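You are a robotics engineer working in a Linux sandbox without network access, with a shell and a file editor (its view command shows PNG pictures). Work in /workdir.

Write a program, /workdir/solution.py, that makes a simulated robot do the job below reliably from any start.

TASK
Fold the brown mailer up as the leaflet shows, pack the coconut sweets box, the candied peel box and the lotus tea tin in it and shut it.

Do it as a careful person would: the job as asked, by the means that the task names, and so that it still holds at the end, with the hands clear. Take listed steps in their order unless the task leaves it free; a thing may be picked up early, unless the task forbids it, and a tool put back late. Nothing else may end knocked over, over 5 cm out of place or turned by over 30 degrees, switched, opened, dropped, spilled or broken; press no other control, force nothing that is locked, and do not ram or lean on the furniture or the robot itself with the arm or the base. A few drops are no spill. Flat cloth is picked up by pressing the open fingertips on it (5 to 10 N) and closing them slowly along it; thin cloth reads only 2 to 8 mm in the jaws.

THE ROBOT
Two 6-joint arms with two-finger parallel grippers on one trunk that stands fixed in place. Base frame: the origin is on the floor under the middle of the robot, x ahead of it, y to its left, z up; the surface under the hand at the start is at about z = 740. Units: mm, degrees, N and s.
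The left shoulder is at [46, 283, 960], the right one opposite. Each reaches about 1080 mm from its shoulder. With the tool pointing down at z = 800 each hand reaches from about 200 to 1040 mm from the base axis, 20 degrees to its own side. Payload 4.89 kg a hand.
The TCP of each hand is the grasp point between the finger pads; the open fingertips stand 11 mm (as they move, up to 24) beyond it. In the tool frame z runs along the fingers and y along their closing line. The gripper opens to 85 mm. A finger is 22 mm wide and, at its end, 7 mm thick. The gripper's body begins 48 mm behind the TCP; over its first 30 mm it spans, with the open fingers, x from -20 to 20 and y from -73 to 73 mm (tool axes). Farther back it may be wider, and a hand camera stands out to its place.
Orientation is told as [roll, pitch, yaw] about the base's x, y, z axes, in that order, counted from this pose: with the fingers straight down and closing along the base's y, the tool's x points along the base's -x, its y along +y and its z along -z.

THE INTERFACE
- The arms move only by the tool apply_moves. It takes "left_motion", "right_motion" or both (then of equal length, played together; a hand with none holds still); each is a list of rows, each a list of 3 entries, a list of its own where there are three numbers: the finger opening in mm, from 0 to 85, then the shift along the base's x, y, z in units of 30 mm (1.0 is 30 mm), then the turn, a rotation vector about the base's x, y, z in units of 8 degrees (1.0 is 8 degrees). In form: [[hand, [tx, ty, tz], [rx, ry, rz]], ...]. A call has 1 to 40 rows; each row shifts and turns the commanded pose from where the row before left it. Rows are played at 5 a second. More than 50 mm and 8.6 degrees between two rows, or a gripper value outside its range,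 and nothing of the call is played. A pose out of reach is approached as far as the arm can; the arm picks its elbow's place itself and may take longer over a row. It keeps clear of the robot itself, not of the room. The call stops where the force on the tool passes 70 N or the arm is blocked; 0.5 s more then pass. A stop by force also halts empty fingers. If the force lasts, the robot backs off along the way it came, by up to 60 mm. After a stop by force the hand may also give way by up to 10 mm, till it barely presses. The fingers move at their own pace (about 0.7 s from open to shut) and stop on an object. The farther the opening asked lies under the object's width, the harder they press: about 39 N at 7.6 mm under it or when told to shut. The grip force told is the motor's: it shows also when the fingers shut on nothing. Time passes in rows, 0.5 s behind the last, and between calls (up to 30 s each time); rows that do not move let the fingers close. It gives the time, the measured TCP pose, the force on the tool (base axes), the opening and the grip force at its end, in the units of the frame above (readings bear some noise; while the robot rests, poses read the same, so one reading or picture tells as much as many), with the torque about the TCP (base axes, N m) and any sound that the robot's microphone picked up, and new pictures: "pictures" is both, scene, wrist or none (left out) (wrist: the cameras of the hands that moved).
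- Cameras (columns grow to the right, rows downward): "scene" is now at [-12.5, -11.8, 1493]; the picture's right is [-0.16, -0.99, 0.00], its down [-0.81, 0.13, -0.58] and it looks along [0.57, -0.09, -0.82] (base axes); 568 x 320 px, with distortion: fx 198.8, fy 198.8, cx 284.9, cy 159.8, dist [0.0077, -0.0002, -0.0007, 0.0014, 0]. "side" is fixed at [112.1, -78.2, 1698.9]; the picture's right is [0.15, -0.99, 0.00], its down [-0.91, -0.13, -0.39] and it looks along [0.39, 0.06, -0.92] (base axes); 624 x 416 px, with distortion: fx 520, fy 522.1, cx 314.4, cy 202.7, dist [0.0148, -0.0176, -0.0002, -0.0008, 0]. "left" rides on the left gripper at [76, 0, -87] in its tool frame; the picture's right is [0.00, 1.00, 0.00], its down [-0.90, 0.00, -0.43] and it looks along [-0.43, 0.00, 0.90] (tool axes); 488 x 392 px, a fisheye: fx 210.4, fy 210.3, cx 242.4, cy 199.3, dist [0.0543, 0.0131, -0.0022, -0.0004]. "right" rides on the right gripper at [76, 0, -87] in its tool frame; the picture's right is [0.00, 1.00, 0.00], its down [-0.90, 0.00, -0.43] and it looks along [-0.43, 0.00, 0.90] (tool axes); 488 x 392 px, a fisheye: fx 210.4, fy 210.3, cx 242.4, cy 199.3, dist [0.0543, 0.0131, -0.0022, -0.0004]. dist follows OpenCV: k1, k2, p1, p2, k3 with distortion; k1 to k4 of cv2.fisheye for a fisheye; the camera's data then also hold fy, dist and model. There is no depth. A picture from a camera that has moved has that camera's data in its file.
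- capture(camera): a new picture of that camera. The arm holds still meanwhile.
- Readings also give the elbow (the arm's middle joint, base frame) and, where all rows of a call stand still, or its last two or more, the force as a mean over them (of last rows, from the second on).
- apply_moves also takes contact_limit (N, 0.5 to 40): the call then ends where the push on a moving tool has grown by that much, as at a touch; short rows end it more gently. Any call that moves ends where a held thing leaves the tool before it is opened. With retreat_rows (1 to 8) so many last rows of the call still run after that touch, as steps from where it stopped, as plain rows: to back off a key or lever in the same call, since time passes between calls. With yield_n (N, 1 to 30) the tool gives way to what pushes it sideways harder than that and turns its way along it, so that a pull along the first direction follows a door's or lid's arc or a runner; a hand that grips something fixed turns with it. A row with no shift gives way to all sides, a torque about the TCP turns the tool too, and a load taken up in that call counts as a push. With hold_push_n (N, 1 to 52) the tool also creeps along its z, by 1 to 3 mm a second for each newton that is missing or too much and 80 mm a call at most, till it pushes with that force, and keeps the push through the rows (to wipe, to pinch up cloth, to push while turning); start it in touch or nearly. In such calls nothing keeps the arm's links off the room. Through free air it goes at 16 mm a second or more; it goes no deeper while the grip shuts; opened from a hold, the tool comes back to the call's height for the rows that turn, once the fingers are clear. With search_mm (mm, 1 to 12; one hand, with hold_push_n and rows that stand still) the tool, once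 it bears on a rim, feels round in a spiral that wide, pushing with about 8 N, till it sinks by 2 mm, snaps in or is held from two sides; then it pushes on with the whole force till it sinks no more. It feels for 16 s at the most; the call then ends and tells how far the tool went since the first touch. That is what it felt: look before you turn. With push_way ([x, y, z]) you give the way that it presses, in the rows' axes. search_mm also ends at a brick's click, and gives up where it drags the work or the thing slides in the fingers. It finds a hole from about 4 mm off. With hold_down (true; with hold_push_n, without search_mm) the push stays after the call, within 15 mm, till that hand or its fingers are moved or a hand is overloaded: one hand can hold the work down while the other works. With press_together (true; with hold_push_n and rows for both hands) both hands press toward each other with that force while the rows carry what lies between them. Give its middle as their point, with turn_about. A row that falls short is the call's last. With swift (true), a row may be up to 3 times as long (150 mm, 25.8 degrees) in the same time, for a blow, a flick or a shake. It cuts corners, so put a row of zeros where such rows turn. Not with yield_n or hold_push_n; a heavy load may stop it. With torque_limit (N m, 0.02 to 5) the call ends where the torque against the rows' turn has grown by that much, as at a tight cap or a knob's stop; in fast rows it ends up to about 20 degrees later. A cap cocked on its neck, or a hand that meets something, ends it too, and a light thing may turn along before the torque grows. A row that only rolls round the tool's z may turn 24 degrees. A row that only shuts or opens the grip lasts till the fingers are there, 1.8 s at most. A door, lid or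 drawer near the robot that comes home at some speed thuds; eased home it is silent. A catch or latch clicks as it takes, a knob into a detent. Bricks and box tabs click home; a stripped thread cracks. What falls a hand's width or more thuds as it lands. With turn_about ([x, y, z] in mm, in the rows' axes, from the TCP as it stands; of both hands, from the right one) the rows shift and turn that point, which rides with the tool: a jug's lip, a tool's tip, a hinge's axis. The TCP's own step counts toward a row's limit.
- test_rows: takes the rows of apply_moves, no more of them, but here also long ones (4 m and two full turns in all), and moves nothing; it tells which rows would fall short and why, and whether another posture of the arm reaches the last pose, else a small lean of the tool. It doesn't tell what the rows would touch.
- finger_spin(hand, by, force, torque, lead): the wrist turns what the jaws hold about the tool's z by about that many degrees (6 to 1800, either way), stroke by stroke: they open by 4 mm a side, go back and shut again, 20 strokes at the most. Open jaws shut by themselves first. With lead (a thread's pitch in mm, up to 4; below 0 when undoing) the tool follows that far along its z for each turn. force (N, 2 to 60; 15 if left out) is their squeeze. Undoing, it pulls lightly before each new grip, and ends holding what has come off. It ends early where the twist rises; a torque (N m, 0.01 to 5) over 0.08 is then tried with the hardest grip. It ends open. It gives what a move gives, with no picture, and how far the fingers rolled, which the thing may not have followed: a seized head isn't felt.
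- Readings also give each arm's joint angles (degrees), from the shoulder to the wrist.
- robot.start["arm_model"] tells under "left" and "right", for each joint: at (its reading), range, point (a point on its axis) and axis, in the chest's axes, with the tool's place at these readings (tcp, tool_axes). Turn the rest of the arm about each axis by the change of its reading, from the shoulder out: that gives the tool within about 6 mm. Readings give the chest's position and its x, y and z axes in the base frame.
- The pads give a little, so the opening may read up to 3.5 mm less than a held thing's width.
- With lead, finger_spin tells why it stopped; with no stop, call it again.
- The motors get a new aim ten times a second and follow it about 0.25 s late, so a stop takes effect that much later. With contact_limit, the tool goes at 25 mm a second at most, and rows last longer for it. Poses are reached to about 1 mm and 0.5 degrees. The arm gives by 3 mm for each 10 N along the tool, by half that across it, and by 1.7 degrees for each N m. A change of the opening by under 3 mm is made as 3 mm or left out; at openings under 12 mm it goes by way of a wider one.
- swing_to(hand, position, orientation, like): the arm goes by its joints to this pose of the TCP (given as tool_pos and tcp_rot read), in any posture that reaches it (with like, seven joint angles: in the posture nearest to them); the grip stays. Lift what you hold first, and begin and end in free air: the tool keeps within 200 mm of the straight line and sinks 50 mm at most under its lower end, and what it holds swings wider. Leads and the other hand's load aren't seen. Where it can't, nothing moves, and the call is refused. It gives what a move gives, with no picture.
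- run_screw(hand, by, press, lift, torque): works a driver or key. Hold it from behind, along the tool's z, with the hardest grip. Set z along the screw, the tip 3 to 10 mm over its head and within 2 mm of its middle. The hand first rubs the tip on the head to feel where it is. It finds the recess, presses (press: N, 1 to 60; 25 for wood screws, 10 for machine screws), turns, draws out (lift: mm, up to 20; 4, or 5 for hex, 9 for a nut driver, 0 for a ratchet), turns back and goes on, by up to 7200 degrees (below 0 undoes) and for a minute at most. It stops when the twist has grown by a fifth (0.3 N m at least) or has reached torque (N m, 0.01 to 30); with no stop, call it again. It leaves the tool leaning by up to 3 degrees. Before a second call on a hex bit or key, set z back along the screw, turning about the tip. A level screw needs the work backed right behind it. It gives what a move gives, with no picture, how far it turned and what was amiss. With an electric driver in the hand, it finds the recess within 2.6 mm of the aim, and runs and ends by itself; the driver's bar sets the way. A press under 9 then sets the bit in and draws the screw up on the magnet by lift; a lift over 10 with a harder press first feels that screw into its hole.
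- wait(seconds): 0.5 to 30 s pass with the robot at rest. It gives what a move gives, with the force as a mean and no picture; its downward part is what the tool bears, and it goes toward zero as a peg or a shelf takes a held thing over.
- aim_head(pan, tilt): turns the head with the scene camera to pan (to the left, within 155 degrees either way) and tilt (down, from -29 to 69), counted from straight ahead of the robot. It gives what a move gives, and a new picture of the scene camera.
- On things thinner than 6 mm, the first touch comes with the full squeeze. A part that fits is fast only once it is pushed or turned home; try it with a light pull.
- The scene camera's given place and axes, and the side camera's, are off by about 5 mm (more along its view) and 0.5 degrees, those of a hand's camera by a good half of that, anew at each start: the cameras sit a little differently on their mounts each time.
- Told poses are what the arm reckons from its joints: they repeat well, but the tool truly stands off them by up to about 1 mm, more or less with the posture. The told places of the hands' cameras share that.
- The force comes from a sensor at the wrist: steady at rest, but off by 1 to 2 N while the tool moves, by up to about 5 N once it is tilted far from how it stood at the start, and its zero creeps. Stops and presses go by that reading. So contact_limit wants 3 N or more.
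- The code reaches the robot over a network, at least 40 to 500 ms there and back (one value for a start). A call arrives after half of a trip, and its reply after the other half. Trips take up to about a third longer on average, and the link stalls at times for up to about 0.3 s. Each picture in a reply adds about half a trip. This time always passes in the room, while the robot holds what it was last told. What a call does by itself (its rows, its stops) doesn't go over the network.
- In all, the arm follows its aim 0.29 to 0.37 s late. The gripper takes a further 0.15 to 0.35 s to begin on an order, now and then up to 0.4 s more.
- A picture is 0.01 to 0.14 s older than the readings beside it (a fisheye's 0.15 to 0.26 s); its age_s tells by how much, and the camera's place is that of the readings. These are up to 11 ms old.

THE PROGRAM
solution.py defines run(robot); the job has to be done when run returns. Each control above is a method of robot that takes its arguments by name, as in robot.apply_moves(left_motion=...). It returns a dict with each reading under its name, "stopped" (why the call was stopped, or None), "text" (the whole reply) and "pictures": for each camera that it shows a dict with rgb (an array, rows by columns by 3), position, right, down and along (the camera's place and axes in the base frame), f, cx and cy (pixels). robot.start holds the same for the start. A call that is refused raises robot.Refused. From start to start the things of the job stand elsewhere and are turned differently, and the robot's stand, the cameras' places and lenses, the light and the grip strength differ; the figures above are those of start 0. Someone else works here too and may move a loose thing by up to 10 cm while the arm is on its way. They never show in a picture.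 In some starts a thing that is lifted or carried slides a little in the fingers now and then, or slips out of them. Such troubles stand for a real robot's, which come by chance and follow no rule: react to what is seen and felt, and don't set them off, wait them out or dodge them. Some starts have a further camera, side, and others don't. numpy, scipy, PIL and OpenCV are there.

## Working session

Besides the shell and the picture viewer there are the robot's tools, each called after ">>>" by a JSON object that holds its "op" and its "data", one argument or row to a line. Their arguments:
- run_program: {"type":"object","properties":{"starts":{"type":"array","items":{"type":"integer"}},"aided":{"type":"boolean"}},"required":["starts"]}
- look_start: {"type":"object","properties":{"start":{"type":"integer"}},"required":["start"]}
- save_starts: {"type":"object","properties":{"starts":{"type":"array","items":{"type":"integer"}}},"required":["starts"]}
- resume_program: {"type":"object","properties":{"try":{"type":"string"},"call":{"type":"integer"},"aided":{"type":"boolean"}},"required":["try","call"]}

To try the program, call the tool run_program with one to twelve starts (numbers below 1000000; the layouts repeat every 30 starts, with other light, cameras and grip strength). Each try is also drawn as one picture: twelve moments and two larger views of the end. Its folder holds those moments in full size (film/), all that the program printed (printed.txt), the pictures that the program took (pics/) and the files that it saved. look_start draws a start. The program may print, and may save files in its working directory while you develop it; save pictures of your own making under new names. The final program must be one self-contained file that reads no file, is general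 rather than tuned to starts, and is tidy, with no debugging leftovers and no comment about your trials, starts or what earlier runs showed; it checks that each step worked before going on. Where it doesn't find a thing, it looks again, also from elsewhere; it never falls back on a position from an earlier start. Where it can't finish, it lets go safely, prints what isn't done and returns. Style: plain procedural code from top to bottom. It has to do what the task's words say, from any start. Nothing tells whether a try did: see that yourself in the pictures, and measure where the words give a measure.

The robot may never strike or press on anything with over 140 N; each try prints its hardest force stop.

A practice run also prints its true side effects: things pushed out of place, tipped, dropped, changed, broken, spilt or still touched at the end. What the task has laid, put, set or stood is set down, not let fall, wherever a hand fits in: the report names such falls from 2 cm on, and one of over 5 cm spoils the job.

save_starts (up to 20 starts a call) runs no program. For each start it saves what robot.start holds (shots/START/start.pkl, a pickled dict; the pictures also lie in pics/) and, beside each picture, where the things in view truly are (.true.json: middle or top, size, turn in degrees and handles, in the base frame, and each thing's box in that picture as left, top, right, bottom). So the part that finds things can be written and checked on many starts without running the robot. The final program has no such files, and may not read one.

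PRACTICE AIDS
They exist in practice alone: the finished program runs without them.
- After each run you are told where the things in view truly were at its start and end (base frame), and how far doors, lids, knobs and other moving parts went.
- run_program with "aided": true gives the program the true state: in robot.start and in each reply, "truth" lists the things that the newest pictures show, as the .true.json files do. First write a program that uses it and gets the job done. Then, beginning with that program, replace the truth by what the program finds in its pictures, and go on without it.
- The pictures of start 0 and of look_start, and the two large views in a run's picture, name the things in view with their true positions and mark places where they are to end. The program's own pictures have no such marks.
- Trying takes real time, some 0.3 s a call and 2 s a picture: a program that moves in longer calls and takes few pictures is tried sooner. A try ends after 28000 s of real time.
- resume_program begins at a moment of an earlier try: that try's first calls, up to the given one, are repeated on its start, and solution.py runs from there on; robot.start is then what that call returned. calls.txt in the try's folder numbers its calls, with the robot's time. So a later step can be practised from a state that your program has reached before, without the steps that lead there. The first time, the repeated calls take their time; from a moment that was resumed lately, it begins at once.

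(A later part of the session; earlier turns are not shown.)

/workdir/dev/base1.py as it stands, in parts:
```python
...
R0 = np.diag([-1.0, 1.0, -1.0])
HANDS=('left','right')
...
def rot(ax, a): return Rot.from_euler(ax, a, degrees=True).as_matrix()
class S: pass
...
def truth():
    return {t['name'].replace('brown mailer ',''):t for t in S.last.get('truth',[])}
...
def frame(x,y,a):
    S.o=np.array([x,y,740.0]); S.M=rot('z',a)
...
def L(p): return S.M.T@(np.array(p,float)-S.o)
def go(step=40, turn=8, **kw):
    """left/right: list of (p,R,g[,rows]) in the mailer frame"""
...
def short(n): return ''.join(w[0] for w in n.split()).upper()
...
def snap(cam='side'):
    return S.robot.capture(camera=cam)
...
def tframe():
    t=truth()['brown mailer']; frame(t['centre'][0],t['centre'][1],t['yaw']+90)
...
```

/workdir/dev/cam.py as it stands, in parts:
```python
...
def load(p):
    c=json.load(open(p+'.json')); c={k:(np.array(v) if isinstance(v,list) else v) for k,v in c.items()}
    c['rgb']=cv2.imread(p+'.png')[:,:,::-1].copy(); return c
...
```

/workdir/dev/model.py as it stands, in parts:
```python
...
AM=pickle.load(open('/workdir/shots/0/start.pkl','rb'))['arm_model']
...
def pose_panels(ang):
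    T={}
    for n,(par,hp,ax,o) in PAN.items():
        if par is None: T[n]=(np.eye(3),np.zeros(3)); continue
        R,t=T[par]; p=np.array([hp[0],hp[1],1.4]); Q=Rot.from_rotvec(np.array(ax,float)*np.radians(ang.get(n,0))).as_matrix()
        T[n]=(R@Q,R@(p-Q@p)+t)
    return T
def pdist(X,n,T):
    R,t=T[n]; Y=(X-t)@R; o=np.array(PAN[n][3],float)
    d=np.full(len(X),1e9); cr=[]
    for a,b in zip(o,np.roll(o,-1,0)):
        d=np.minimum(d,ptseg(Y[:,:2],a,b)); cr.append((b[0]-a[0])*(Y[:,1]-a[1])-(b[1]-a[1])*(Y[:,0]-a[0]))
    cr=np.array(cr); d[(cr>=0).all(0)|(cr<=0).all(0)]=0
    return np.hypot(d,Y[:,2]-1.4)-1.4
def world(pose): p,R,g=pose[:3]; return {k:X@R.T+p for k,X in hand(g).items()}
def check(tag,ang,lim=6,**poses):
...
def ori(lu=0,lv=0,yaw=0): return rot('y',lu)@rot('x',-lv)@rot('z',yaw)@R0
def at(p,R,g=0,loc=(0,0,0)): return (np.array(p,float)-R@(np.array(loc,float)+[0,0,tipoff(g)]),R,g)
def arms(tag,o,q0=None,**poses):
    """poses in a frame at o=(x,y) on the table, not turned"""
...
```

```bash
cd /workdir; cat dev/model.py; cat dev/t1.py; cat dev/cam.py; cat dev/mont.py; sed -n '/^def main/,$p' solution.py
```

```text
import numpy as np, pickle, cv2
from scipy.spatial.transform import Rotation as Rot
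from scipy.spatial import ConvexHull, cKDTree
R0=np.diag([-1.,1,-1])
def rot(ax,a): return Rot.from_euler(ax,a,degrees=True).as_matrix()
AM=pickle.load(open('/workdir/shots/0/start.pkl','rb'))['arm_model']
J=[0,1,3,4,5,6]
def fk(h,q):
    m=AM[h]; R=np.eye(3); t=np.zeros(3); P=[];A=[]
    for j in J:
        p=np.array(m['point'][j]); a=np.array(m['axis'][j]); a=a/np.linalg.norm(a)
        P.append(R@p+t+[0,0,960]); A.append(R@a)
        Q=Rot.from_rotvec(a*np.radians(q[j]-m['at'][j])).as_matrix()
        t=R@(p-Q@p)+t; R=R@Q
    return R@np.array(m['tcp'])+t+[0,0,960], R@np.array(m['tool_axes']).T, np.array(P), np.array(A)
def ik(h,p,R,q):
    q=np.array(q,float)
    for i in range(60):
        x,Q,P,A=fk(h,q)
        e=np.r_[(p-x)/300,Rot.from_matrix(R@Q.T).as_rotvec()]
        if np.linalg.norm(e)<2e-4: break
        Jm=np.vstack([np.cross(A,x-P).T/300,A.T])
        d=np.linalg.solve(Jm.T@Jm+1e-4*np.eye(6),Jm.T@e); d*=min(1,0.2/np.abs(d).max())
        q[J]+=np.degrees(d)
    return q,np.linalg.norm(e)
def capsules(h,q):
    x,R,P,A=fk(h,q); s=1 if h=='left' else -1
    n=-A[1]*s   # towards the inside
    return {'base':(P[0]-[0,0,160],P[0]+[0,0,20],62),'upper':(P[1],P[2]+n*131,58),'elbow':(P[2],P[2]+n*131,60),'fore':(P[2],P[3],44),
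      'w1':(P[3]-n*15,P[4],44),'w2':(P[4]-(P[5]+R[:,2]*-100-P[4])*0.15,P[5]-R[:,2]*100,44),'w3':(x-R[:,2]*255,x-R[:,2]*135,41)}
def segdist(a,b,c,d):
    t=np.linspace(0,1,25)[:,None]; X=a+(b-a)*t
    return ptseg(X,c,d).min()
def ptseg(X,c,d):
    e=d-c; s=np.clip((X-c)@e/(e@e+1e-9),0,1); return np.linalg.norm(X-c-s[:,None]*e,axis=1)
def tipoff(g): return 11+np.sqrt(57.5**2-(37-(85.4-g)/2)**2)-44
def surf(V,d=3.0):
    V=np.array(V,float); H=ConvexHull(V); out=[]
    for s in H.simplices:
        a,b,c=V[s]; n=int(max(np.linalg.norm(b-a),np.linalg.norm(c-a),np.linalg.norm(c-b))/d)+1
        i,j=np.meshgrid(np.arange(n+1),np.arange(n+1)); k=i+j<=n
        out.append(a+np.outer(i[k]/n,b-a)+np.outer(j[k]/n,c-a))
    X=np.vstack(out); _,k=np.unique(np.round(X/(d*.7)),axis=0,return_index=True)
    return np.vstack([X[k],V])
_C={}
def hand(g):
    g=round(g)
    if g in _C: return _C[g]
    t=tipoff(g); y=g/2; out={}
    def bx(X,Y,Z): return [(x,y,z) for x in X for y in Y for z in Z]
    def link(a,b,w,r=6): return [(x,p[0]+r*np.cos(k),p[1]+r*np.sin(k)) for x in(-w,w) for p in(a,b) for k in np.arange(6)*np.pi/3]
    a=0.8*(85.4-g)/85.4; de=(30.6+31.5*np.cos(a)+3.8*np.sin(a),-83.5+31.5*np.sin(a)-3.8*np.cos(a)); de=(de[0]+4,de[1]-4)
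    parts={'pad':bx((-11,11),(y,y+7.5),(t-37.5,t)),
      'fol':bx((-7,7),(y+7,y+13),(t-7,))+bx((-14,14),(y+2,y+31),(t-46,t-57)),
      'link':link((y+25.4,t-51),de,16),'spring':link((13.2,-77.5),(y+7.4,t-46.5),19,5)}
    for k,V in parts.items():
        X=surf(V,2.0 if k=='pad' else 3); out[k+'+']=X; out[k+'-']=X*[1,-1,1]
    cyl=[(38*np.cos(k),38*np.sin(k),z) for z in(-95,-160) for k in np.arange(12)*np.pi/6]
    out['body']=surf(bx((-15,15),(-18,18),(-50,))+bx((-20,20),(-43,43),(-85,))+cyl,5)
    out['cam']=surf([(x,y,z) for y in(-19,19) for x,z in((62,-94),(81,-85),(100,-113),(80,-122))]+bx((38,),(-5,5),(-120,-130)),5)
    out['box']=surf(bx((-32,-56),(-22,22),(-85,-120)),5)
    out['wrist']=surf([(41*np.cos(k),41*np.sin(k),z) for z in(-160,-290) for k in np.arange(12)*np.pi/6],8)
    _C[g]=out; return out
# panels: name: (parent, hinge point, axis, outline in flat coordinates)
def panels():
    P={'B':(None,None,None,[(-49,-93),(49,-93),(49,93),(-49,93)]),
     'FW':('B',(-49,0),(0,1,0),[(-49,-89.5),(-49,89.5),(-102.3,89.5),(-102.3,-89.5)]),
     'BW':('B',(49,0),(0,-1,0),[(49,-89.5),(101,-89.5),(101,89.5),(49,89.5)]),
     'L':('BW',(101,0),(0,-1,0),[(101,-82),(196.5,-82),(196.5,82),(101,82)]),
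     'TF':('L',(196.5,0),(0,-1,0),[(196.5,-77),(226,-77),(239,-71),(244,-57),(244,57),(239,71),(226,77),(196.5,77)])}
    for n,s in(('L',1),('R',-1)):
        m=lambda pts:[(u,v*s) for u,v in pts]; ax=(s,0,0)
        P[n+'FE']=('FW',(0,89.5*s),ax,m([(-52,89.5),(-52,134.5),(-85,134.5),(-99.5,110),(-100.5,89.5)]))
        P[n+'BE']=('BW',(0,89.5*s),ax,m([(52,89.5),(52,134.5),(84,134.5),(99,110),(100,89.5)]))
        P[n+'LW']=('L',(0,82*s),ax,m([(104,82),(109,99),(122,112),(145,126),(176,126),(190,82)]))
        P[n+'OW']=('B',(0,93*s),ax,m([(-50.5,93),(50.5,93),(50.5,146.5),(-50.5,146.5)]))
        P[n+'WT']=(n+'OW',(0,146.5*s),ax,m([(-47,146.5),(47,146.5),(47,153.5),(-47,153.5)]))
        P[n+'IW']=(n+'WT',(0,153.5*s),ax,m([(-46.5,153.5),(46.5,153.5),(44.5,205),(-44.5,205)]))
    return P
PAN=panels()
def pose_panels(ang):
    T={}
    for n,(par,hp,ax,o) in PAN.items():
        if par is None: T[n]=(np.eye(3),np.zeros(3)); continue
        R,t=T[par]; p=np.array([hp[0],hp[1],1.4]); Q=Rot.from_rotvec(np.array(ax,float)*np.radians(ang.get(n,0))).as_matrix()
        T[n]=(R@Q,R@(p-Q@p)+t)
    return T
def pdist(X,n,T):
    R,t=T[n]; Y=(X-t)@R; o=np.array(PAN[n][3],float)
    d=np.full(len(X),1e9); cr=[]
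    for a,b in zip(o,np.roll(o,-1,0)):
        d=np.minimum(d,ptseg(Y[:,:2],a,b)); cr.append((b[0]-a[0])*(Y[:,1]-a[1])-(b[1]-a[1])*(Y[:,0]-a[0]))
    cr=np.array(cr); d[(cr>=0).all(0)|(cr<=0).all(0)]=0
    return np.hypot(d,Y[:,2]-1.4)-1.4
def world(pose): p,R,g=pose[:3]; return {k:X@R.T+p for k,X in hand(g).items()}
def check(tag,ang,lim=6,**poses):
    T=pose_panels(ang); out=[]; Wd={h:world(p) for h,p in poses.items()}
    for h,parts in Wd.items():
        for k,X in parts.items():
            if not k.startswith('pad') and X[:,2].min()<(28 if k in('cam','box','body','wrist') else 3): out.append(f"{h[0]}.{k}/table={X[:,2].min():.0f}")
            for n in PAN:
                d=pdist(X,n,T).min()
                if d<lim and not (k[:3]=='fol' and d>2 and pdist(parts['pad'+k[3]],n,T).min()<1.5): out.append(f"{h[0]}.{k}/{n}={d:.0f}")
    if len(Wd)==2:
        a=np.vstack(list(Wd['left'].values())); b=np.vstack(list(Wd['right'].values()))
        d=cKDTree(a).query(b)[0].min()
        if d<40: out.append(f"hands={d:.0f}")
    print(tag,' '.join(out))
def draw(ang,poses,scale=1.0,views=((0,0),(90,0),(0,90))):
    T=pose_panels(ang); ims=[]
    for az,el in views:
        V=rot('y',-el)@rot('z',-az); im=np.full((int(400*scale),int(560*scale),3),255,np.uint8)
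        f=lambda X:np.c_[280-(X@V.T)[:,1],(330 if el<60 else 260)-(X@V.T)[:,2]]*scale
        for h,c in(('left',(200,120,60)),('right',(60,160,60))):
            if h in poses:
                for X in world(poses[h]).values():
                    cv2.polylines(im,[cv2.convexHull(f(X).astype(np.int32))],True,c,1,cv2.LINE_AA)
        for n in PAN:
            R,t=T[n]; X=np.c_[np.array(PAN[n][3],float),np.full(len(PAN[n][3]),1.4)]@R.T+t
            cv2.polylines(im,[f(X).astype(np.int32)],True,(0,0,220),1,cv2.LINE_AA)
        ims.append(im)
    return np.hstack(ims)
def ori(lu=0,lv=0,yaw=0): return rot('y',lu)@rot('x',-lv)@rot('z',yaw)@R0
def at(p,R,g=0,loc=(0,0,0)): return (np.array(p,float)-R@(np.array(loc,float)+[0,0,tipoff(g)]),R,g)
def arms(tag,o,q0=None,**poses):
    """poses in a frame at o=(x,y) on the table, not turned"""
    C={};Q={};out=[]
    for h,(p,R,g) in poses.items():
        q=np.array(AM[h]['at']) if q0 is None else q0[h]
        x,Rr,_,_=fk(h,q); P=p+[o[0],o[1],740]; rv=Rot.from_matrix(R@Rr.T).as_rotvec()
        for s in np.linspace(0,1,7)[1:]:
            q,e=ik(h,x+(P-x)*s,Rot.from_rotvec(rv*s).as_matrix()@Rr,q)
        Q[h]=q; C[h]=capsules(h,q); out.append(f"{h[0]}{np.round(q[J]).astype(int).tolist()}"+(' FAIL' if e>1e-3 else ''))
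        for k in('fore','w1','w2'):
            z=min(C[h][k][0][2],C[h][k][1][2])-C[h][k][2]-740
            if z<160: out.append(f"{k}z={z:.0f}")
        X=np.vstack(list(world((P,R,g)).values()))
        for k in('base','upper','fore'):
            d=ptseg(X,*C[h][k][:2]).min()-C[h][k][2]
            if d<25: out.append(f"hand/{k}={d:.0f}")
        for k in('w1','w2'):
            for m in('base','upper'):
                d=segdist(*C[h][k][:2],*C[h][m][:2])-C[h][k][2]-C[h][m][2]
                if d<25: out.append(f"{k}/{m}={d:.0f}")
        near=X[X[:,0]<175]
        if len(near) and near[:,2].min()<815: out.append(f"stand={near[:,2].min()-797:.0f}")
    if len(C)==2:
        d=min((segdist(a[0],a[1],b[0],b[1])-a[2]-b[2],k,m) for k,a in C['left'].items() for m,b in C['right'].items())
        out.append(f"arms={d[0]:.0f}({d[1]},{d[2]})")
    print(tag,' '.join(out)); return Q
from model import *
def cs(a): return np.cos(np.radians(a)),np.sin(np.radians(a))
print(np.round(fk('left',[23.7,9.9,0,117.2,127.1,89.7,23.7])[0]),np.round(fk('right',AM['right']['at'])[0]))
print({k:(np.round(a),np.round(b)) for k,(a,b,r) in capsules('left',AM['left']['at']).items()})
# front wall
HB=at((12,50,2.8),ori(0,25,90),30,(-11,0,0))
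for yaw in (90,-90):
  HB=at((12,50,2.8),ori(0,25,yaw),30,(-11*np.sign(yaw),0,0))
  HF=at((0,170,2.8),ori(0,15,yaw),70,(-11*np.sign(yaw),0,0))
  RR=ori(-25,-10,0)
  for a in (0,30,60,90,120,155):
    c,s=cs(a); d=np.array([-c,0,s]); n=np.array([-s,0,-c]); H=np.array([-49,-35,1.4])
    p=H+53.3*d+1.4*n+13*RR[:,2] if a<65 else H+41*d+1.4*n
    B=at(p,RR,0,(-11,0,0)); A=HB if a<100 else HF
    check(f'FW{a}',{'FW':a},left=A,right=B)
    if a in(0,155):
      for o in((377,-100),(377,100),(527,0)): arms(f'   {o}',o,left=A,right=B)
import numpy as np, cv2, json
def load(p):
    c=json.load(open(p+'.json')); c={k:(np.array(v) if isinstance(v,list) else v) for k,v in c.items()}
    c['rgb']=cv2.imread(p+'.png')[:,:,::-1].copy(); return c
def project(c,P):
    d=np.asarray(P,float)-c['position']
    x,y,z=d@c['right'],d@c['down'],d@c['along']
    k=c['dist']
    if c['model']=='fisheye':
        r=np.hypot(x,y)+1e-9; t=np.arctan2(r,z)
        s=t*(1+k[0]*t**2+k[1]*t**4+k[2]*t**6+k[3]*t**8)/r
        a,b=x*s,y*s
    else:
        x,y=x/z,y/z; r2=x*x+y*y; s=1+k[0]*r2+k[1]*r2**2+k[4]*r2**3
        a=x*s+2*k[2]*x*y+k[3]*(r2+2*x*x); b=y*s+k[2]*(r2+2*y*y)+2*k[3]*x*y
    return np.stack([c['f']*a+c['cx'],c['fy']*b+c['cy']],-1)
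def rect(c,o,U,V,ur,vr,res):
    u=np.arange(ur[1],ur[0],-res); v=np.arange(vr[1],vr[0],-res)
    P=o+u[:,None,None]*U+v[None,:,None]*V
    q=project(c,P).astype(np.float32)
    return cv2.remap(c['rgb'],q[...,0],q[...,1],cv2.INTER_CUBIC)
import sys,glob,cv2,numpy as np
# mont.py run cam [x0 y0 x1 y1 scale cols first last]
r=glob.glob(f'/workdir/runs/{sys.argv[1]}*')[0]; cam=sys.argv[2]
a=[float(x) for x in sys.argv[3:]]
f=sorted(glob.glob(f'{r}/pics/*_{cam}.png'))
if len(a)>6: f=f[int(a[6]):(int(a[7]) if len(a)>7 else None)]
ims=[]
for x in f:
    im=cv2.imread(x)
    if a: im=cv2.resize(im[int(a[1]):int(a[3]),int(a[0]):int(a[2])],None,fx=a[4],fy=a[4],interpolation=cv2.INTER_CUBIC)
    cv2.putText(im,x.split('/')[-1][:3],(3,14),0,.5,(0,255,255),1); ims.append(im)
c=int(a[5]) if len(a)>5 else 3
while len(ims)%c: ims.append(ims[0]*0)
cv2.imwrite('/workdir/v/a.png',np.vstack([np.hstack(ims[i:i+c]) for i in range(0,len(ims),c)]))
def main(robot):
    tframe()
    RL=rot('x',-35)@rot('y',20)@R0; RR=rot('y',-40)@R0
    def P(a,r=38):
        c,s=cs(a); d=np.array([-c,0,s]); nrm=np.array([-s,0,-c]); H=np.array([-49,-40,1.5])
        if a<50: p=H+53*d+1.4*nrm+(53-r)*RR[:,2]
        else: p=H+r*d+1.4*nrm
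        return at(p,RR,0,(-11,0,0))
    go(left=at((-5,20,30),RL), right=at((-115,-40,30),RR,0,(-11,0,0)))
    go(left=at((-5,20,-4),RL), right=at((-110,-40,-16),RR,0,(-11,0,0)),step=5); log('touch')
    cur=-3
    def B(t): hold(4); brief(t,'right','FW',)
    for top in (30,60,90,110,130,150):
        for a in list(range(cur,top,10))+[top]:
            go(right=P(a),step=4); B(a)
        cur=max(-3,top-45)
        go(right=[P(a) for a in range(top,cur,-5)]+[P(cur)],step=4); B('back')
        go(right=[P(a) for a in range(cur,top-10,5)]); cur=top-10
    go(right=at((-125,-40,45),RR,0,(-11,0,0))); brief('free','right','FW LFE')
    S.last=robot.wait(seconds=30); brief('wait','right','FW LFE')
    snap()
```

View /workdir/start0/pics/000_side.png

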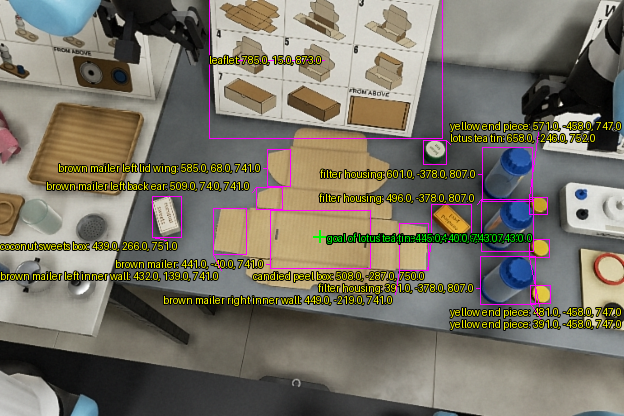

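View /workdir/runs/012_start5/film.png

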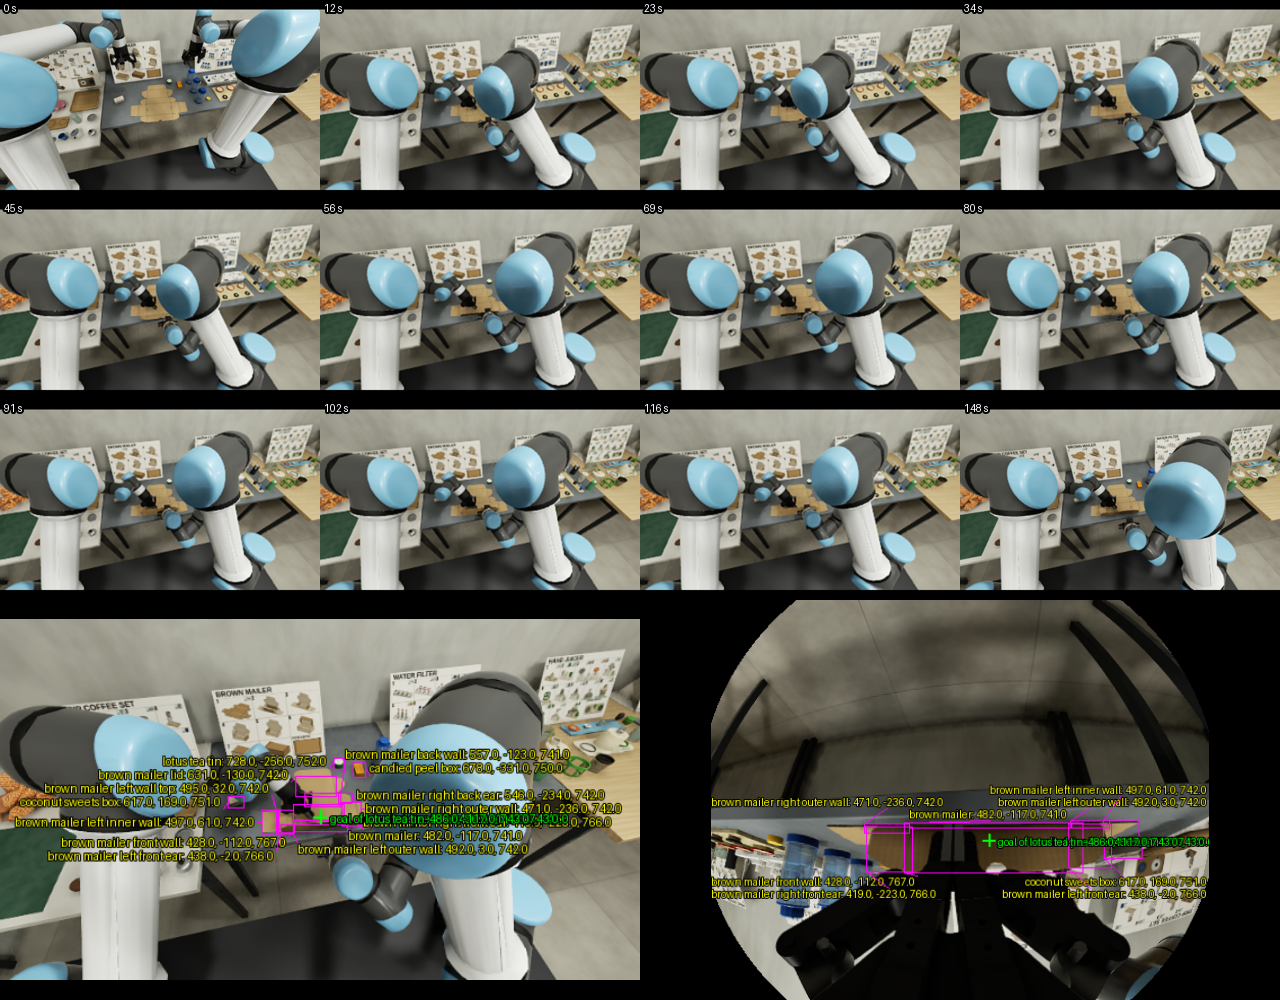

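```bash
cd /workdir; python3 - <<'E'
import json,glob
t=json.load(open(glob.glob('shots/5/pics/*side.true.json')[0]))
t=t if isinstance(t,list) else t.get('things',t)
for x in t:
    if 'mailer' in x['name'] or 'tin' in x['name'] or 'box' in x['name']: print({k:v for k,v in x.items() if k!='box'})
E
ls runs/012_start5; tail -5 runs/012_start5/log.txt; python3 -c "
import pickle;s=pickle.load(open('shots/5/start.pkl','rb'));print(s['arm_model']['left']['range'])"
```

```text
{'name': 'brown mailer', 'centre': [478.0, -116.0, 741.0], 'size': [186.0, 98.0, 3.0], 'yaw': -96.0, 'tilt': 0, 'foot_top_z': [740.0, 743.0]}
{'name': 'coconut sweets box', 'centre': [617.0, 169.0, 751.0], 'size': [70.0, 36.0, 22.0], 'yaw': 107.0, 'tilt': 0, 'foot_top_z': [740.0, 762.0]}
{'name': 'brown mailer inside', 'top': [482.0, -116.0, 743.0], 'size': [142.0, 71.0], 'yaw': -96.0}
{'name': 'candied peel box', 'centre': [678.0, -331.0, 750.0], 'size': [66.0, 36.0, 20.0], 'yaw': 175.0, 'tilt': 0, 'foot_top_z': [740.0, 760.0]}
{'name': 'lotus tea tin', 'centre': [728.0, -256.0, 752.0], 'size': [44.0, 44.0, 24.0], 'yaw': 7.0, 'tilt': 0, 'foot_top_z': [740.0, 764.0]}
{'name': 'brown mailer left lid wing', 'centre': [638.0, -31.0, 741.0], 'handles': [[650.0, -15.0, 741.0]], 'moves': 'turns', 'axis': [0.99, -0.1, 0.0], 'pivot': [634.0, -50.0, 741.0], 'now': 0.0, 'shut_open': [90.0, 0.0]}
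{'name': 'brown mailer left back ear', 'centre': [564.0, -13.0, 741.0], 'handles': [[562.0, 3.0, 741.0]], 'moves': 'turns', 'axis': [0.99, -0.1, 0.0], 'pivot': [564.0, -34.0, 741.0], 'now': 0.0, 'shut_open': [90.0, 0.0]}
{'name': 'brown mailer right lid wing', 'centre': [617.0, -232.0, 741.0], 'handles': [[625.0, -250.0, 741.0]], 'moves': 'turns', 'axis': [-0.99, 0.1, 0.0], 'pivot': [617.0, -213.0, 741.0], 'now': 0.0, 'shut_open': [90.0, 0.0]}
{'name': 'brown mailer right back ear', 'centre': [540.0, -234.0, 741.0], 'handles': [[535.0, -249.0, 741.0]], 'moves': 'turns', 'axis': [-0.99, 0.1, 0.0], 'pivot': [545.0, -213.0, 741.0], 'now': 0.0, 'shut_open': [90.0, 0.0]}
{'name': 'brown mailer left inner wall', 'centre': [497.0, 62.0, 741.0], 'handles': [[499.0, 80.0, 741.0]], 'moves': 'turns', 'axis': [0.99, -0.1, 0.0], 'pivot': [494.0, 36.0, 741.0], 'now': 0.0, 'shut_open': [90.0, 0.0]}
{'name': 'brown mailer left wall top', 'centre': [494.0, 33.0, 741.0], 'moves': 'turns', 'axis': [0.99, -0.1, 0.0], 'pivot': [494.0, 30.0, 741.0], 'now': -0.0, 'shut_open': [90.0, 0.0]}
calls.txt
film
film.png
log.txt
pics
printed.txt
solution.py
[140] r:[-45.9, -40.0, 39.2] F[-3.3, -1.7, 4.0] FW=132.9 [482.0, -117.0, 741.0],-95.0,0
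[150] r:[-42.9, -40.1, 36.5] F[-5.0, -1.7, 11.5] FW=139.2 [482.0, -117.0, 741.0],-95.0,0
[back] r:[-65.3, -40.1, 49.9] F[-0.7, -1.8, 1.3] FW=97.1 [482.0, -117.0, 741.0],-95.0,0
[free] r:[-149.4, -40.6, 56.1] F[0.4, -1.5, 0.6] FW=80.1 LFE=-1.0 [482.0, -117.0, 741.0],-95.0,0
[wait] r:[-149.6, -40.6, 56.3] F[0.3, -1.4, 0.7] FW=80.1 LFE=-1.0 [482.0, -117.0, 741.0],-95.0,0
[[-170.0, 170.0], [-95.0, 112.0], [0.0, 0.0], [2.0, 164.0], [-66.0, 273.0], [-170.0, 170.0], [-175.0, 175.0]]
```

```bash
cd /workdir; python3 - <<'E'
import json,glob
for s in range(30):
    T={}
    for f in glob.glob(f'shots/{s}/pics/*.true.json'):
        t=json.load(open(f)); t=t if isinstance(t,list) else t.get('things',t)
        for x in t: T.setdefault(x['name'],[]).append(x)
    c=lambda n:[int(v) for v in T[n][0]['centre'][:2]] if n in T else None
    fh=sorted({tuple(int(v) for v in x['centre'][:2]) for x in T.get('filter housing',[])})
    print(s,c('brown mailer'),T['brown mailer'][0]['yaw']+90,'leaf',c('leaflet'),'fh',fh[:1],c('coconut sweets box'),c('candied peel box'),c('lotus tea tin'))
E
```

```text
0 [441, -40] 3.0 leaf [785, 15] fh [(391, -378)] [439, 266] [508, -287] [658, -246]
1 [537, 118] -22.0 leaf None fh [(491, -278)] [522, 372] [516, -164] [569, -91]
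2 [437, -68] 15.0 leaf [793, -61] fh [(391, -428)] [489, 207] [515, -347] [630, -291]
3 [436, -34] 3.0 leaf None fh [(391, -428)] [430, 232] [538, -273] [631, -343]
4 [426, -11] -3.0 leaf [792, 48] fh [(391, -328)] [383, 274] [526, -206] [625, -181]
5 [478, -116] -6.0 leaf None fh [(491, -428)] [617, 169] [678, -331] [728, -256]
6 [481, 16] 11.0 leaf None fh [(441, -378)] [619, 238] [592, -221] [674, -158]
7 [406, -116] 14.0 leaf [800, -33] fh [(391, -428)] [465, 143] [565, -261] [645, -255]
8 [398, 55] 4.0 leaf None fh [(391, -328)] [497, 293] [569, -187] [480, -216]
9 [417, 35] -2.0 leaf [797, 571] fh [(391, -378)] [558, 243] [613, -135] [476, -255]
10 [445, 19] 12.0 leaf [790, -53] fh [(496, -428)] [577, 222] [419, -240] [515, -231]
11 [404, -74] 19.0 leaf [798, -90] fh [(391, -478)] [533, 177] [547, -324] [606, -197]
12 [537, -88] 24.0 leaf None fh [(491, -428)] [673, 200] [703, -306] [534, -323]
13 [472, 56] -13.0 leaf [836, 63] fh [(441, -328)] [534, 338] [511, -228] [606, -173]
14 [385, -138] 4.0 leaf [788, -88] fh [(391, -478)] [622, 51] [618, -266] [667, -345]
15 [419, 3] 23.0 leaf [797, 5] fh [(391, -378)] [457, 258] [618, -170] [481, -276]
16 [525, -67] -19.0 leaf None fh [(491, -478)] [701, 120] [513, -394] [724, -374]
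17 [437, 51] -22.0 leaf None fh [(496, -328)] [615, 318] [396, -201] [623, -178]
18 [540, -3] 5.0 leaf None fh [(491, -378)] [555, 256] [684, -215] [779, -280]
19 [463, 5] 21.0 leaf None fh [(441, -378)] [492, 251] [459, -238] [569, -263]
20 [532, 163] 22.0 leaf None fh [(491, -278)] [733, 373] [521, -159] [652, -98]
21 [489, 15] 26.0 leaf None fh [(441, -378)] [665, 279] [476, -251] [713, -262]
22 [472, 62] 0.0 leaf None fh [(441, -328)] [584, 263] [431, -229] [684, -155]
23 [488, -7] 14.0 leaf [840, -18] fh [(441, -378)] [436, 235] [487, -282] [687, -229]
24 [497, -14] -6.0 leaf None fh [(546, -428)] [672, 166] [594, -336] [579, -243]
25 [570, 54] -10.0 leaf None fh [(541, -328)] [618, 325] [532, -205] [708, -189]
26 [511, -62] -15.0 leaf None fh [(491, -428)] [646, 203] [749, -348] [624, -323]
27 [500, -18] 6.0 leaf None fh [(441, -378)] [670, 196] [649, -286] [698, -179]
28 [419, 56] -8.0 leaf [798, 60] fh [(391, -328)] [605, 248] [600, -238] [493, -183]
29 [521, -11] -15.0 leaf None fh [(491, -428)] [622, 247] [596, -263] [729, -226]
```

```bash
cd /workdir/dev; cat > t2.py <<'E'
from model import *
def cs(a): return np.cos(np.radians(a)),np.sin(np.radians(a))
RB=ori(0,-40,-90)
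print(RB.round(2))
for a in (10,20,30,45,60,75,90,105,120,135,150,160):
    c,s=cs(a); d=np.array([c,0,s]); n=np.array([s,0,-c])
    T=pose_panels({'BW':a})
    for off in np.arange(60,-20,-1.):
        p=np.array([49,-62,1.4])+166*d+off*n
        B=at(p,RB,0); X=np.vstack(list(world(B).values()))
        if min(pdist(X,k,T).min() for k in('TF','L','RLW'))<0.3: break
    A=at((-25,40,2.8),ori(-20,0,0),60,(11,0,0)) if a<=110 else at((0,180,2.8),ori(0,15,-90),60,(11,0,0))
    check(f'BW{a} off {off} z {p[2]:.0f}',{'BW':a},left=A,right=B)
    if a in(10,105,160):
      for o in((364,-100),(364,100),(514,0)): arms(f'   {o}',o,left=A,right=B)
print('front')
for RR in (ori(-25,-15,0),ori(-25,-15,90),ori(-30,-20,45)):
  A=at((12,52,2.8),ori(-15,0,0),50,(11,0,0))
  for a in (0,30,60,90,120,155):
    c,s=cs(a); d=np.array([-c,0,s]); n=np.array([-s,0,-c]); H=np.array([-49,-65,1.4])
    p=H+53.3*d+1.4*n+13*RR[:,2] if a<65 else H+41*d+1.4*n
    B=at(p,RR,0,(-11,0,0))
    check(f'FW{a}',{'FW':a,'BW':88},left=A,right=B)
    if a in(0,155):
      for o in((364,-100),(364,100)): arms(f'   {o}',o,left=A,right=B)
E
python3 t2.py
```

```text
[[-0.    1.    0.  ]
 [ 0.77  0.    0.64]
 [ 0.64  0.   -0.77]]
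BW10 off 60.0 z -29 l.pad+/B=0 l.pad-/B=0 r.fol+/table=-28 r.fol-/table=-28 r.fol-/L=5 r.fol-/RLW=5 r.link+/table=-4 r.link-/table=-4 r.link-/L=2 r.link-/RLW=-1 r.spring+/table=-9 r.spring-/table=-9 r.spring-/TF=6 r.body/table=18 r.box/table=19
   (364, -100) l[52, 32, 121, 165, 106, 51] r[-5, 40, 118, 154, 50, 83] forez=139 w1z=139 w2z=131 arms=158(w3,upper)
   (364, 100) l[32, 23, 149, 189, 100, 30] r[16, 48, 106, 167, 52, 110] forez=109 w1z=109 w2z=106 arms=269(w3,w2)
   (514, 0) l[32, 33, 121, 171, 101, 31] r[4, 54, 87, 145, 50, 96] forez=125 w1z=125 w2z=124 arms=248(w3,w2)
BW20 off 50.0 z 11 l.pad+/B=0 l.pad-/B=0 r.fol-/L=3 r.fol-/TF=1 r.link-/L=4 r.link-/TF=1 r.spring+/TF=5 r.spring-/TF=-1
BW30 off 49.0 z 42 l.pad+/B=0 l.pad-/B=0 r.fol-/TF=-0 r.link-/TF=1 r.spring-/TF=0
BW45 off 49.0 z 84 l.pad+/B=0 l.pad-/B=0 r.fol-/TF=0 r.link-/TF=2
BW60 off 41.0 z 125 l.pad+/B=0 l.pad-/B=0 r.fol-/TF=0
BW75 off 31.0 z 154 l.pad+/B=0 l.pad-/B=0 r.fol-/TF=0
BW90 off 22.0 z 167 l.pad+/B=0 l.pad-/B=0 r.fol-/TF=-0
BW105 off 15.0 z 166 l.pad+/B=0 l.pad-/B=0 r.pad-/TF=5 r.fol-/TF=-1
   (364, -100) l[52, 32, 121, 165, 106, 51] r[-9, -12, 143, 123, 51, 79] arms=157(w2,w3)
   (364, 100) l[32, 23, 149, 189, 100, 30] r[23, 9, 131, 159, 54, 120] arms=157(w2,w3)
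   (514, 0) l[32, 33, 121, 171, 101, 31] r[6, 15, 119, 139, 50, 98] arms=157(w2,w3)
BW120 off 12.0 z 151 l.pad+/LIW=-0 l.pad-/LIW=0 r.pad-/TF=1 r.fol-/TF=-1
BW135 off 12.0 z 127 l.pad+/LIW=-0 l.pad-/LIW=0 r.pad+/TF=6 r.pad-/TF=0
BW150 off 11.0 z 94 l.pad+/LIW=-0 l.pad-/LIW=0 r.pad+/TF=3 r.pad-/TF=-0
BW160 off 10.0 z 68 l.pad+/LIW=-0 l.pad-/LIW=0 r.pad+/TF=2 r.pad-/TF=-1
   (364, -100) l[24, 22, 138, 166, 76, -65] r[-14, -19, 166, 136, 51, 71] w1/base=-15 w1/upper=-8 w2/upper=-21 arms=307(w3,w3)
   (364, 100) l[-10, 10, 153, 161, 75, -100] r[33, 22, 147, 193, 57, 130] arms=293(upper,w3)
   (514, 0) l[6, 26, 126, 154, 75, -84] r[8, 18, 141, 165, 51, 101] arms=307(w3,w3)
front
FW0 l.pad+/B=0 l.pad-/B=0 l.box/L=3 r.pad+/FW=-1 r.pad-/FW=-1 r.fol+/table=-11 r.fol-/table=-16 r.fol-/FW=1 r.fol-/RFE=4
   (364, -100) l[47, 32, 118, 160, 101, 46] r[25, 62, 168, 260, 87, 23] forez=125 w1z=125 w2z=118 hand/upper=-30 w1/base=-33 w1/upper=-23 w2/upper=-25 stand=-16 arms=62(w3,upper)
   (364, 100) l[25, 21, 145, 179, 96, 24] r[58, 36, 139, 201, 102, 51] forez=128 w1z=128 w2z=122 stand=-16 arms=139(w3,w3)
FW30 l.pad+/B=0 l.pad-/B=0 l.box/L=3 r.pad+/FW=-0 r.pad-/FW=-0 r.fol-/FW=2 r.fol-/RFE=5
FW60 l.pad+/B=0 l.pad-/B=0 l.box/L=3 r.pad+/FW=0 r.pad-/FW=0 r.fol-/RFE=5
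FW90 l.pad+/B=0 l.pad-/B=0 l.box/L=3 r.pad+/FW=-0 r.pad-/FW=-1
FW120 l.pad+/B=0 l.pad-/B=0 l.box/L=3 r.pad+/FW=-0 r.pad-/FW=-1
FW155 l.pad+/B=0 l.pad+/FW=5 l.pad-/B=0 l.pad-/FW=5 l.box/L=3 r.pad+/FW=-0 r.pad-/FW=-1 hands=28
   (364, -100) l[47, 32, 118, 160, 101, 46] r[15, 32, 162, 222, 82, 14] forez=158 w1z=158 w2z=151 w1/base=21 w1/upper=16 w2/upper=9 arms=90(w3,w3)
   (364, 100) l[25, 21, 145, 179, 96, 24] r[47, 31, 135, 195, 97, 42] forez=157 w1z=157 w2z=150 arms=90(w3,w3)
FW0 l.pad+/B=0 l.pad-/B=0 l.box/L=3 r.pad+/FW=-1 r.pad+/RFE=1 r.pad-/FW=-1 r.pad-/RFE=0 r.fol+/table=-15 r.fol-/table=-7 r.fol-/FW=-1
   (364, -100) l[47, 32, 118, 160, 101, 46] r[20, 65, 169, 263, 84, -72] forez=128 w1z=128 w2z=121 hand/upper=-42 w1/base=-39 w1/upper=-30 w2/upper=-35 stand=-22 arms=66(w3,upper)
   (364, 100) l[25, 21, 145, 179, 96, 24] r[55, 36, 140, 203, 101, -41] forez=130 w1z=130 w2z=123 stand=-22 arms=139(w3,w3)
FW30 l.pad+/B=0 l.pad-/B=0 l.box/L=3 r.pad+/FW=-0 r.pad+/RFE=1 r.pad-/FW=-1 r.pad-/RFE=0 r.fol-/FW=-1
FW60 l.pad+/B=0 l.pad-/B=0 l.box/L=3 r.pad+/FW=-0 r.pad+/RFE=1 r.pad-/FW=-1 r.pad-/RFE=1
FW90 l.pad+/B=0 l.pad-/B=0 l.box/L=3 r.pad+/FW=-1 r.pad+/RFE=1 r.pad-/FW=-1 r.pad-/RFE=-1 r.fol-/FW=-1 r.fol-/RFE=1
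FW120 l.pad+/B=0 l.pad-/B=0 l.box/L=3 r.pad+/FW=-1 r.pad+/RFE=1 r.pad-/FW=-1 r.pad-/RFE=-1 r.fol-/FW=-1
FW155 l.pad+/B=0 l.pad+/FW=5 l.pad-/B=0 l.pad-/FW=5 l.box/L=3 r.pad+/FW=-1 r.pad+/RFE=1 r.pad-/FW=-1 r.pad-/RFE=1
   (364, -100) l[47, 32, 118, 160, 101, 46] r[12, 30, 163, 220, 80, -79] w2z=154 w1/base=21 w1/upper=16 w2/upper=8 arms=96(w3,w3)
   (364, 100) l[25, 21, 145, 179, 96, 24] r[45, 31, 136, 195, 96, -50] forez=159 w1z=159 w2z=152 arms=96(w3,w3)
FW0 l.pad+/B=0 l.pad-/B=0 l.box/L=3 r.pad+/FW=-0 r.pad-/FW=-1 r.fol+/table=-17 r.fol-/table=-14 r.fol-/FW=-1 r.fol-/RFE=-1 r.cam/table=24
   (364, -100) l[47, 32, 118, 160, 101, 46] r[16, 94, 169, 297, 78, -31] forez=100 w1z=100 w2z=92 hand/upper=-56 w1/base=-71 w1/upper=-29 w2/upper=-89 stand=-33 arms=46(w3,upper)
   (364, 100) l[25, 21, 145, 179, 96, 24] r[57, 42, 141, 217, 102, 3] forez=100 w1z=100 w2z=92 stand=-33 arms=158(w3,w3)
FW30 l.pad+/B=0 l.pad-/B=0 l.box/L=3 r.pad+/FW=-0 r.pad-/FW=-1 r.fol-/FW=-1 r.fol-/RFE=-1
FW60 l.pad+/B=0 l.pad-/B=0 l.box/L=3 r.pad+/FW=-0 r.pad-/FW=-1 r.fol-/FW=-1 r.fol-/RFE=-1
FW90 l.pad+/B=0 l.pad-/B=0 l.box/L=3 r.pad+/FW=-0 r.pad-/FW=-1 r.fol-/FW=-1 r.fol-/RFE=0
FW120 l.pad+/B=0 l.pad-/B=0 l.box/L=3 r.pad+/FW=-0 r.pad-/FW=-1 r.pad-/RFE=4 r.fol-/FW=-1 r.fol-/RFE=1
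FW155 l.pad+/B=0 l.pad+/FW=5 l.pad-/B=0 l.pad-/FW=5 l.box/L=3 r.pad+/B=4 r.pad+/FW=-1 r.pad-/B=5 r.pad-/FW=-1 r.pad-/RFE=2 r.fol-/FW=-1 r.fol-/RFE=0
   (364, -100) l[47, 32, 118, 160, 101, 46] r[8, 49, 166, 247, 74, -38] forez=133 w1z=133 w2z=125 hand/upper=-5 w1/base=-10 w1/upper=-7 w2/upper=-9 arms=112(w3,w3)
   (364, 100) l[25, 21, 145, 179, 96, 24] r[46, 36, 139, 210, 96, -7] forez=129 w1z=129 w2z=120 arms=112(w3,w3)
```

```bash
cd /workdir/dev; cat > t3.py <<'E'
from model import *
def cs(a): return np.cos(np.radians(a)),np.sin(np.radians(a))
import model
def run(y,s,vB,lv,yaw):
  hB,hA=('right','left') if s>0 else ('left','right')
  A=at((10,52*s,2.8),ori(-17,0,0),50,(11,0,0))
  for a,lu in ((0,-22),(60,-25),(155,-35)):
    RR=ori(lu,lv*s,yaw)
    c,sn=cs(a); d=np.array([-c,0,sn]); n=np.array([-sn,0,-c]); H=np.array([-49,vB*s,1.4])
    p=H+53.3*d+1.4*n+20*RR[:,2] if a<65 else H+41*d+1.4*n
    B=at(p,RR,0,(11,0,0))
    if y==0 and s>0: check(f'FW{a}',{'FW':a,'BW':88},**{hA:A,hB:B})
    q0={h:np.array(AM[h]['at'],float) for h in('left','right')}
    q0[hB][6]+=-120
    arms(f'  y{y} s{s} a{a}',(372,y),q0,**{hA:A,hB:B})
for y,s in((0,1),(-30,1),(100,1),(0,-1),(-100,-1)): run(y,s,-60,0,175)
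E
python3 t3.py
```

```text
FW0 l.pad+/B=0 l.pad-/B=0 r.pad+/FW=-0 r.pad-/FW=-1 r.fol+/table=-19 r.fol+/FW=1 r.fol-/table=-19 r.fol-/FW=-0
  y0 s1 a0 l[38, 27, 132, 173, 100, 37] r[53, 30, 144, 187, 107, -125] forez=156 w1z=156 w2z=153 stand=-0 arms=92(w2,w2)
FW60 l.pad+/B=0 l.pad-/B=0 r.pad+/FW=0 r.pad-/FW=-0 r.fol-/FW=0 hands=27
  y0 s1 a60 l[38, 27, 132, 173, 100, 37] r[51, 22, 143, 181, 109, -127] arms=75(w2,w3)
FW155 l.pad+/B=0 l.pad+/FW=3 l.pad-/B=0 l.pad-/FW=3 l.fol+/FW=4 l.fol+/LFE=6 l.fol-/FW=4 r.pad+/B=4 r.pad+/FW=-1 r.pad-/B=5 r.pad-/FW=-1 hands=23
  y0 s1 a155 l[38, 27, 132, 173, 100, 37] r[49, 32, 141, 198, 116, -132] forez=146 w1z=146 w2z=140 arms=59(w3,w3)
  y-30 s1 a0 l[41, 28, 128, 170, 101, 40] r[49, 29, 148, 192, 107, -128] forez=155 w1z=155 w2z=151 stand=-0 arms=95(w2,w2)
  y-30 s1 a60 l[41, 28, 128, 170, 101, 40] r[48, 20, 147, 185, 108, -130] arms=75(w3,w3)
  y-30 s1 a155 l[41, 28, 128, 170, 101, 40] r[45, 32, 145, 204, 114, -135] forez=144 w1z=144 w2z=137 arms=59(w3,w3)
  y100 s1 a0 l[25, 22, 145, 183, 97, 24] r[60, 33, 129, 173, 109, -116] w2z=158 stand=-0 arms=76(w2,w2)
  y100 s1 a60 l[25, 22, 145, 183, 97, 24] r[59, 27, 128, 169, 111, -119] arms=65(w2,w3)
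  y100 s1 a155 l[25, 22, 145, 183, 97, 24] r[57, 35, 126, 182, 119, -123] forez=152 w1z=152 w2z=147 arms=59(w3,w3)
  y0 s-1 a0 r[38, 27, 132, 173, 100, 37] l[52, 30, 144, 187, 107, -135] forez=156 w1z=156 w2z=153 stand=-0 arms=93(w2,w2)
  y0 s-1 a60 r[38, 27, 132, 173, 100, 37] l[51, 22, 143, 181, 109, -137] arms=76(w3,w2)
  y0 s-1 a155 r[38, 27, 132, 173, 100, 37] l[49, 32, 141, 199, 115, -142] forez=146 w1z=146 w2z=140 arms=61(w3,w3)
  y-100 s-1 a0 r[25, 22, 145, 183, 97, 24] l[60, 33, 129, 173, 109, -127] w2z=158 stand=-0 arms=77(w2,w2)
  y-100 s-1 a60 r[25, 22, 145, 183, 97, 24] l[59, 27, 128, 169, 111, -129] arms=67(w3,w2)
  y-100 s-1 a155 r[25, 22, 145, 183, 97, 24] l[57, 35, 127, 183, 119, -133] forez=152 w1z=152 w2z=147 arms=61(w3,w3)
```

```bash
cd /workdir; cat >> dev/base1.py <<'E'
def ori(lu=0,lv=0,yaw=0): return rot('y',lu)@rot('x',-lv)@rot('z',yaw)@R0
def P(p,lu=0,lv=0,yaw=0,g=0,loc=(0,0,0),n=1): return at(p,ori(lu,lv,yaw),g,loc,n)
def here(h): return (L(S.cmd[h][0]),S.M.T@S.cmd[h][1],S.cmd[h][2],1)
def sh(w,du=0,dv=0,dz=0,g=None,n=1): return (w[0]+[du,dv,dz],w[1],w[2] if g is None else g,n)
def upto(w,z): return (np.array([w[0][0],w[0][1],z]),w[1],w[2],1)
def A3(tag,names=''):
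    T=truth(); r=S.last
    s=f"[{tag}] t={r['t']:.0f} "+' '.join(f"{h[0]}F{np.round(S.M.T@np.array(r[h+'_contact_force'])).astype(int).tolist()}" for h in HANDS)+' '
    A={short(n):t['now'] for n,t in T.items() if 'now' in t}
    s+=' '.join(f"{n}={A[n]:.0f}" for n in (names.split() or sorted(A)) if n in A)
    t=T.get('brown mailer')
    if t: s+=f" M{np.round(L(t['centre'])).astype(int).tolist()} a{t['yaw']+90:.0f} tilt{t['tilt']}"
    for l in r['text'].split('\n'):
        if any(k in l for k in ('sound','click','thud','heard','short')): s+=' | '+l
    print(s.replace(', ',','))
E
cat > dev/s1.py <<'E'
def slide(hand,x,y,a=0,v=0):
    tframe()
    go(**{hand:[P((0,v,150),g=70),P((0,v,15),g=70)]})
    go(**{hand:P((0,v,-2),g=70)},step=6); A3('press')
    frame(x,y,a)
    go(**{hand:[P((0,v,-2),g=70),P((0,v,-2),g=70,n=2),P((0,v,20),g=70,n=3)]},step=12,turn=3); A3('slid')
def lidpose(a,off,lv=-40,r=166,v=-66):
    c,s=cs(a)
    return P(np.array([49,v,1.4])+r*np.array([c,0,s])+off*np.array([s,0,-c]),0,lv,-90)
OFF=lambda a:np.interp(a,[20,45,60,75,90,105,120,160],[42,42,36,28,20,14,11,9])
def backwall():
    go(left=[P((-92,0,20))],right=[P((215,-130,150),0,-40,-90),P((215,-125,12),0,-40,-90)])
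    go(left=P((-93,0,-6)),step=5); A3('seesaw'); snap('side')
    go(right=P((215,-72,9),0,-40,-90),step=15); A3('under'); snap('side')
    H=lambda z:P((-25,20,z),-20,0,0,60,(11,0,0))
    go(left=[P((-93,0,25),n=4),H(30)],step=20); A3('rest')
    go(left=H(-5),step=6); A3('hold'); snap('side')
    for a in (30,50,70,90,110):
        go(right=[lidpose(b,OFF(b)) for b in (a-10,a)],step=15); A3(f'up{a}','BW L TF RLW')
    snap('side')
    go(right=[lidpose(b,OFF(b)) for b in range(100,49,-10)],step=20); A3('back','BW L TF RLW')
    F=lambda z:P((0,180,z),0,15,-90,60,(11,0,0))
    go(left=[H(40),F(40),F(12)]); go(left=F(-5),step=6); A3('flap','BW L TF RLW')
    go(right=[lidpose(b,OFF(b)) for b in range(60,111,10)],step=20)
    for a in (120,135,150,160,168):
        go(right=[lidpose(a,OFF(a),np.interp(a,[110,150],[-40,-10]))],step=12); A3(f'up{a}','BW L TF RLW')
    snap('side')
    go(right=[lidpose(b,OFF(b),np.interp(b,[110,150],[-40,-10])) for b in range(160,69,-10)],step=20); A3('back','BW L TF RLW')
    go(right=[sh(here('right'),10,-60,60)],left=F(60)); A3('free'); snap('side')
E
cat dev/base1.py dev/s1.py > solution.py; cat >> solution.py <<'E'
def main(robot):
    slide('left',375,-20)
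    backwall()
E
```

```text
(no output)
```

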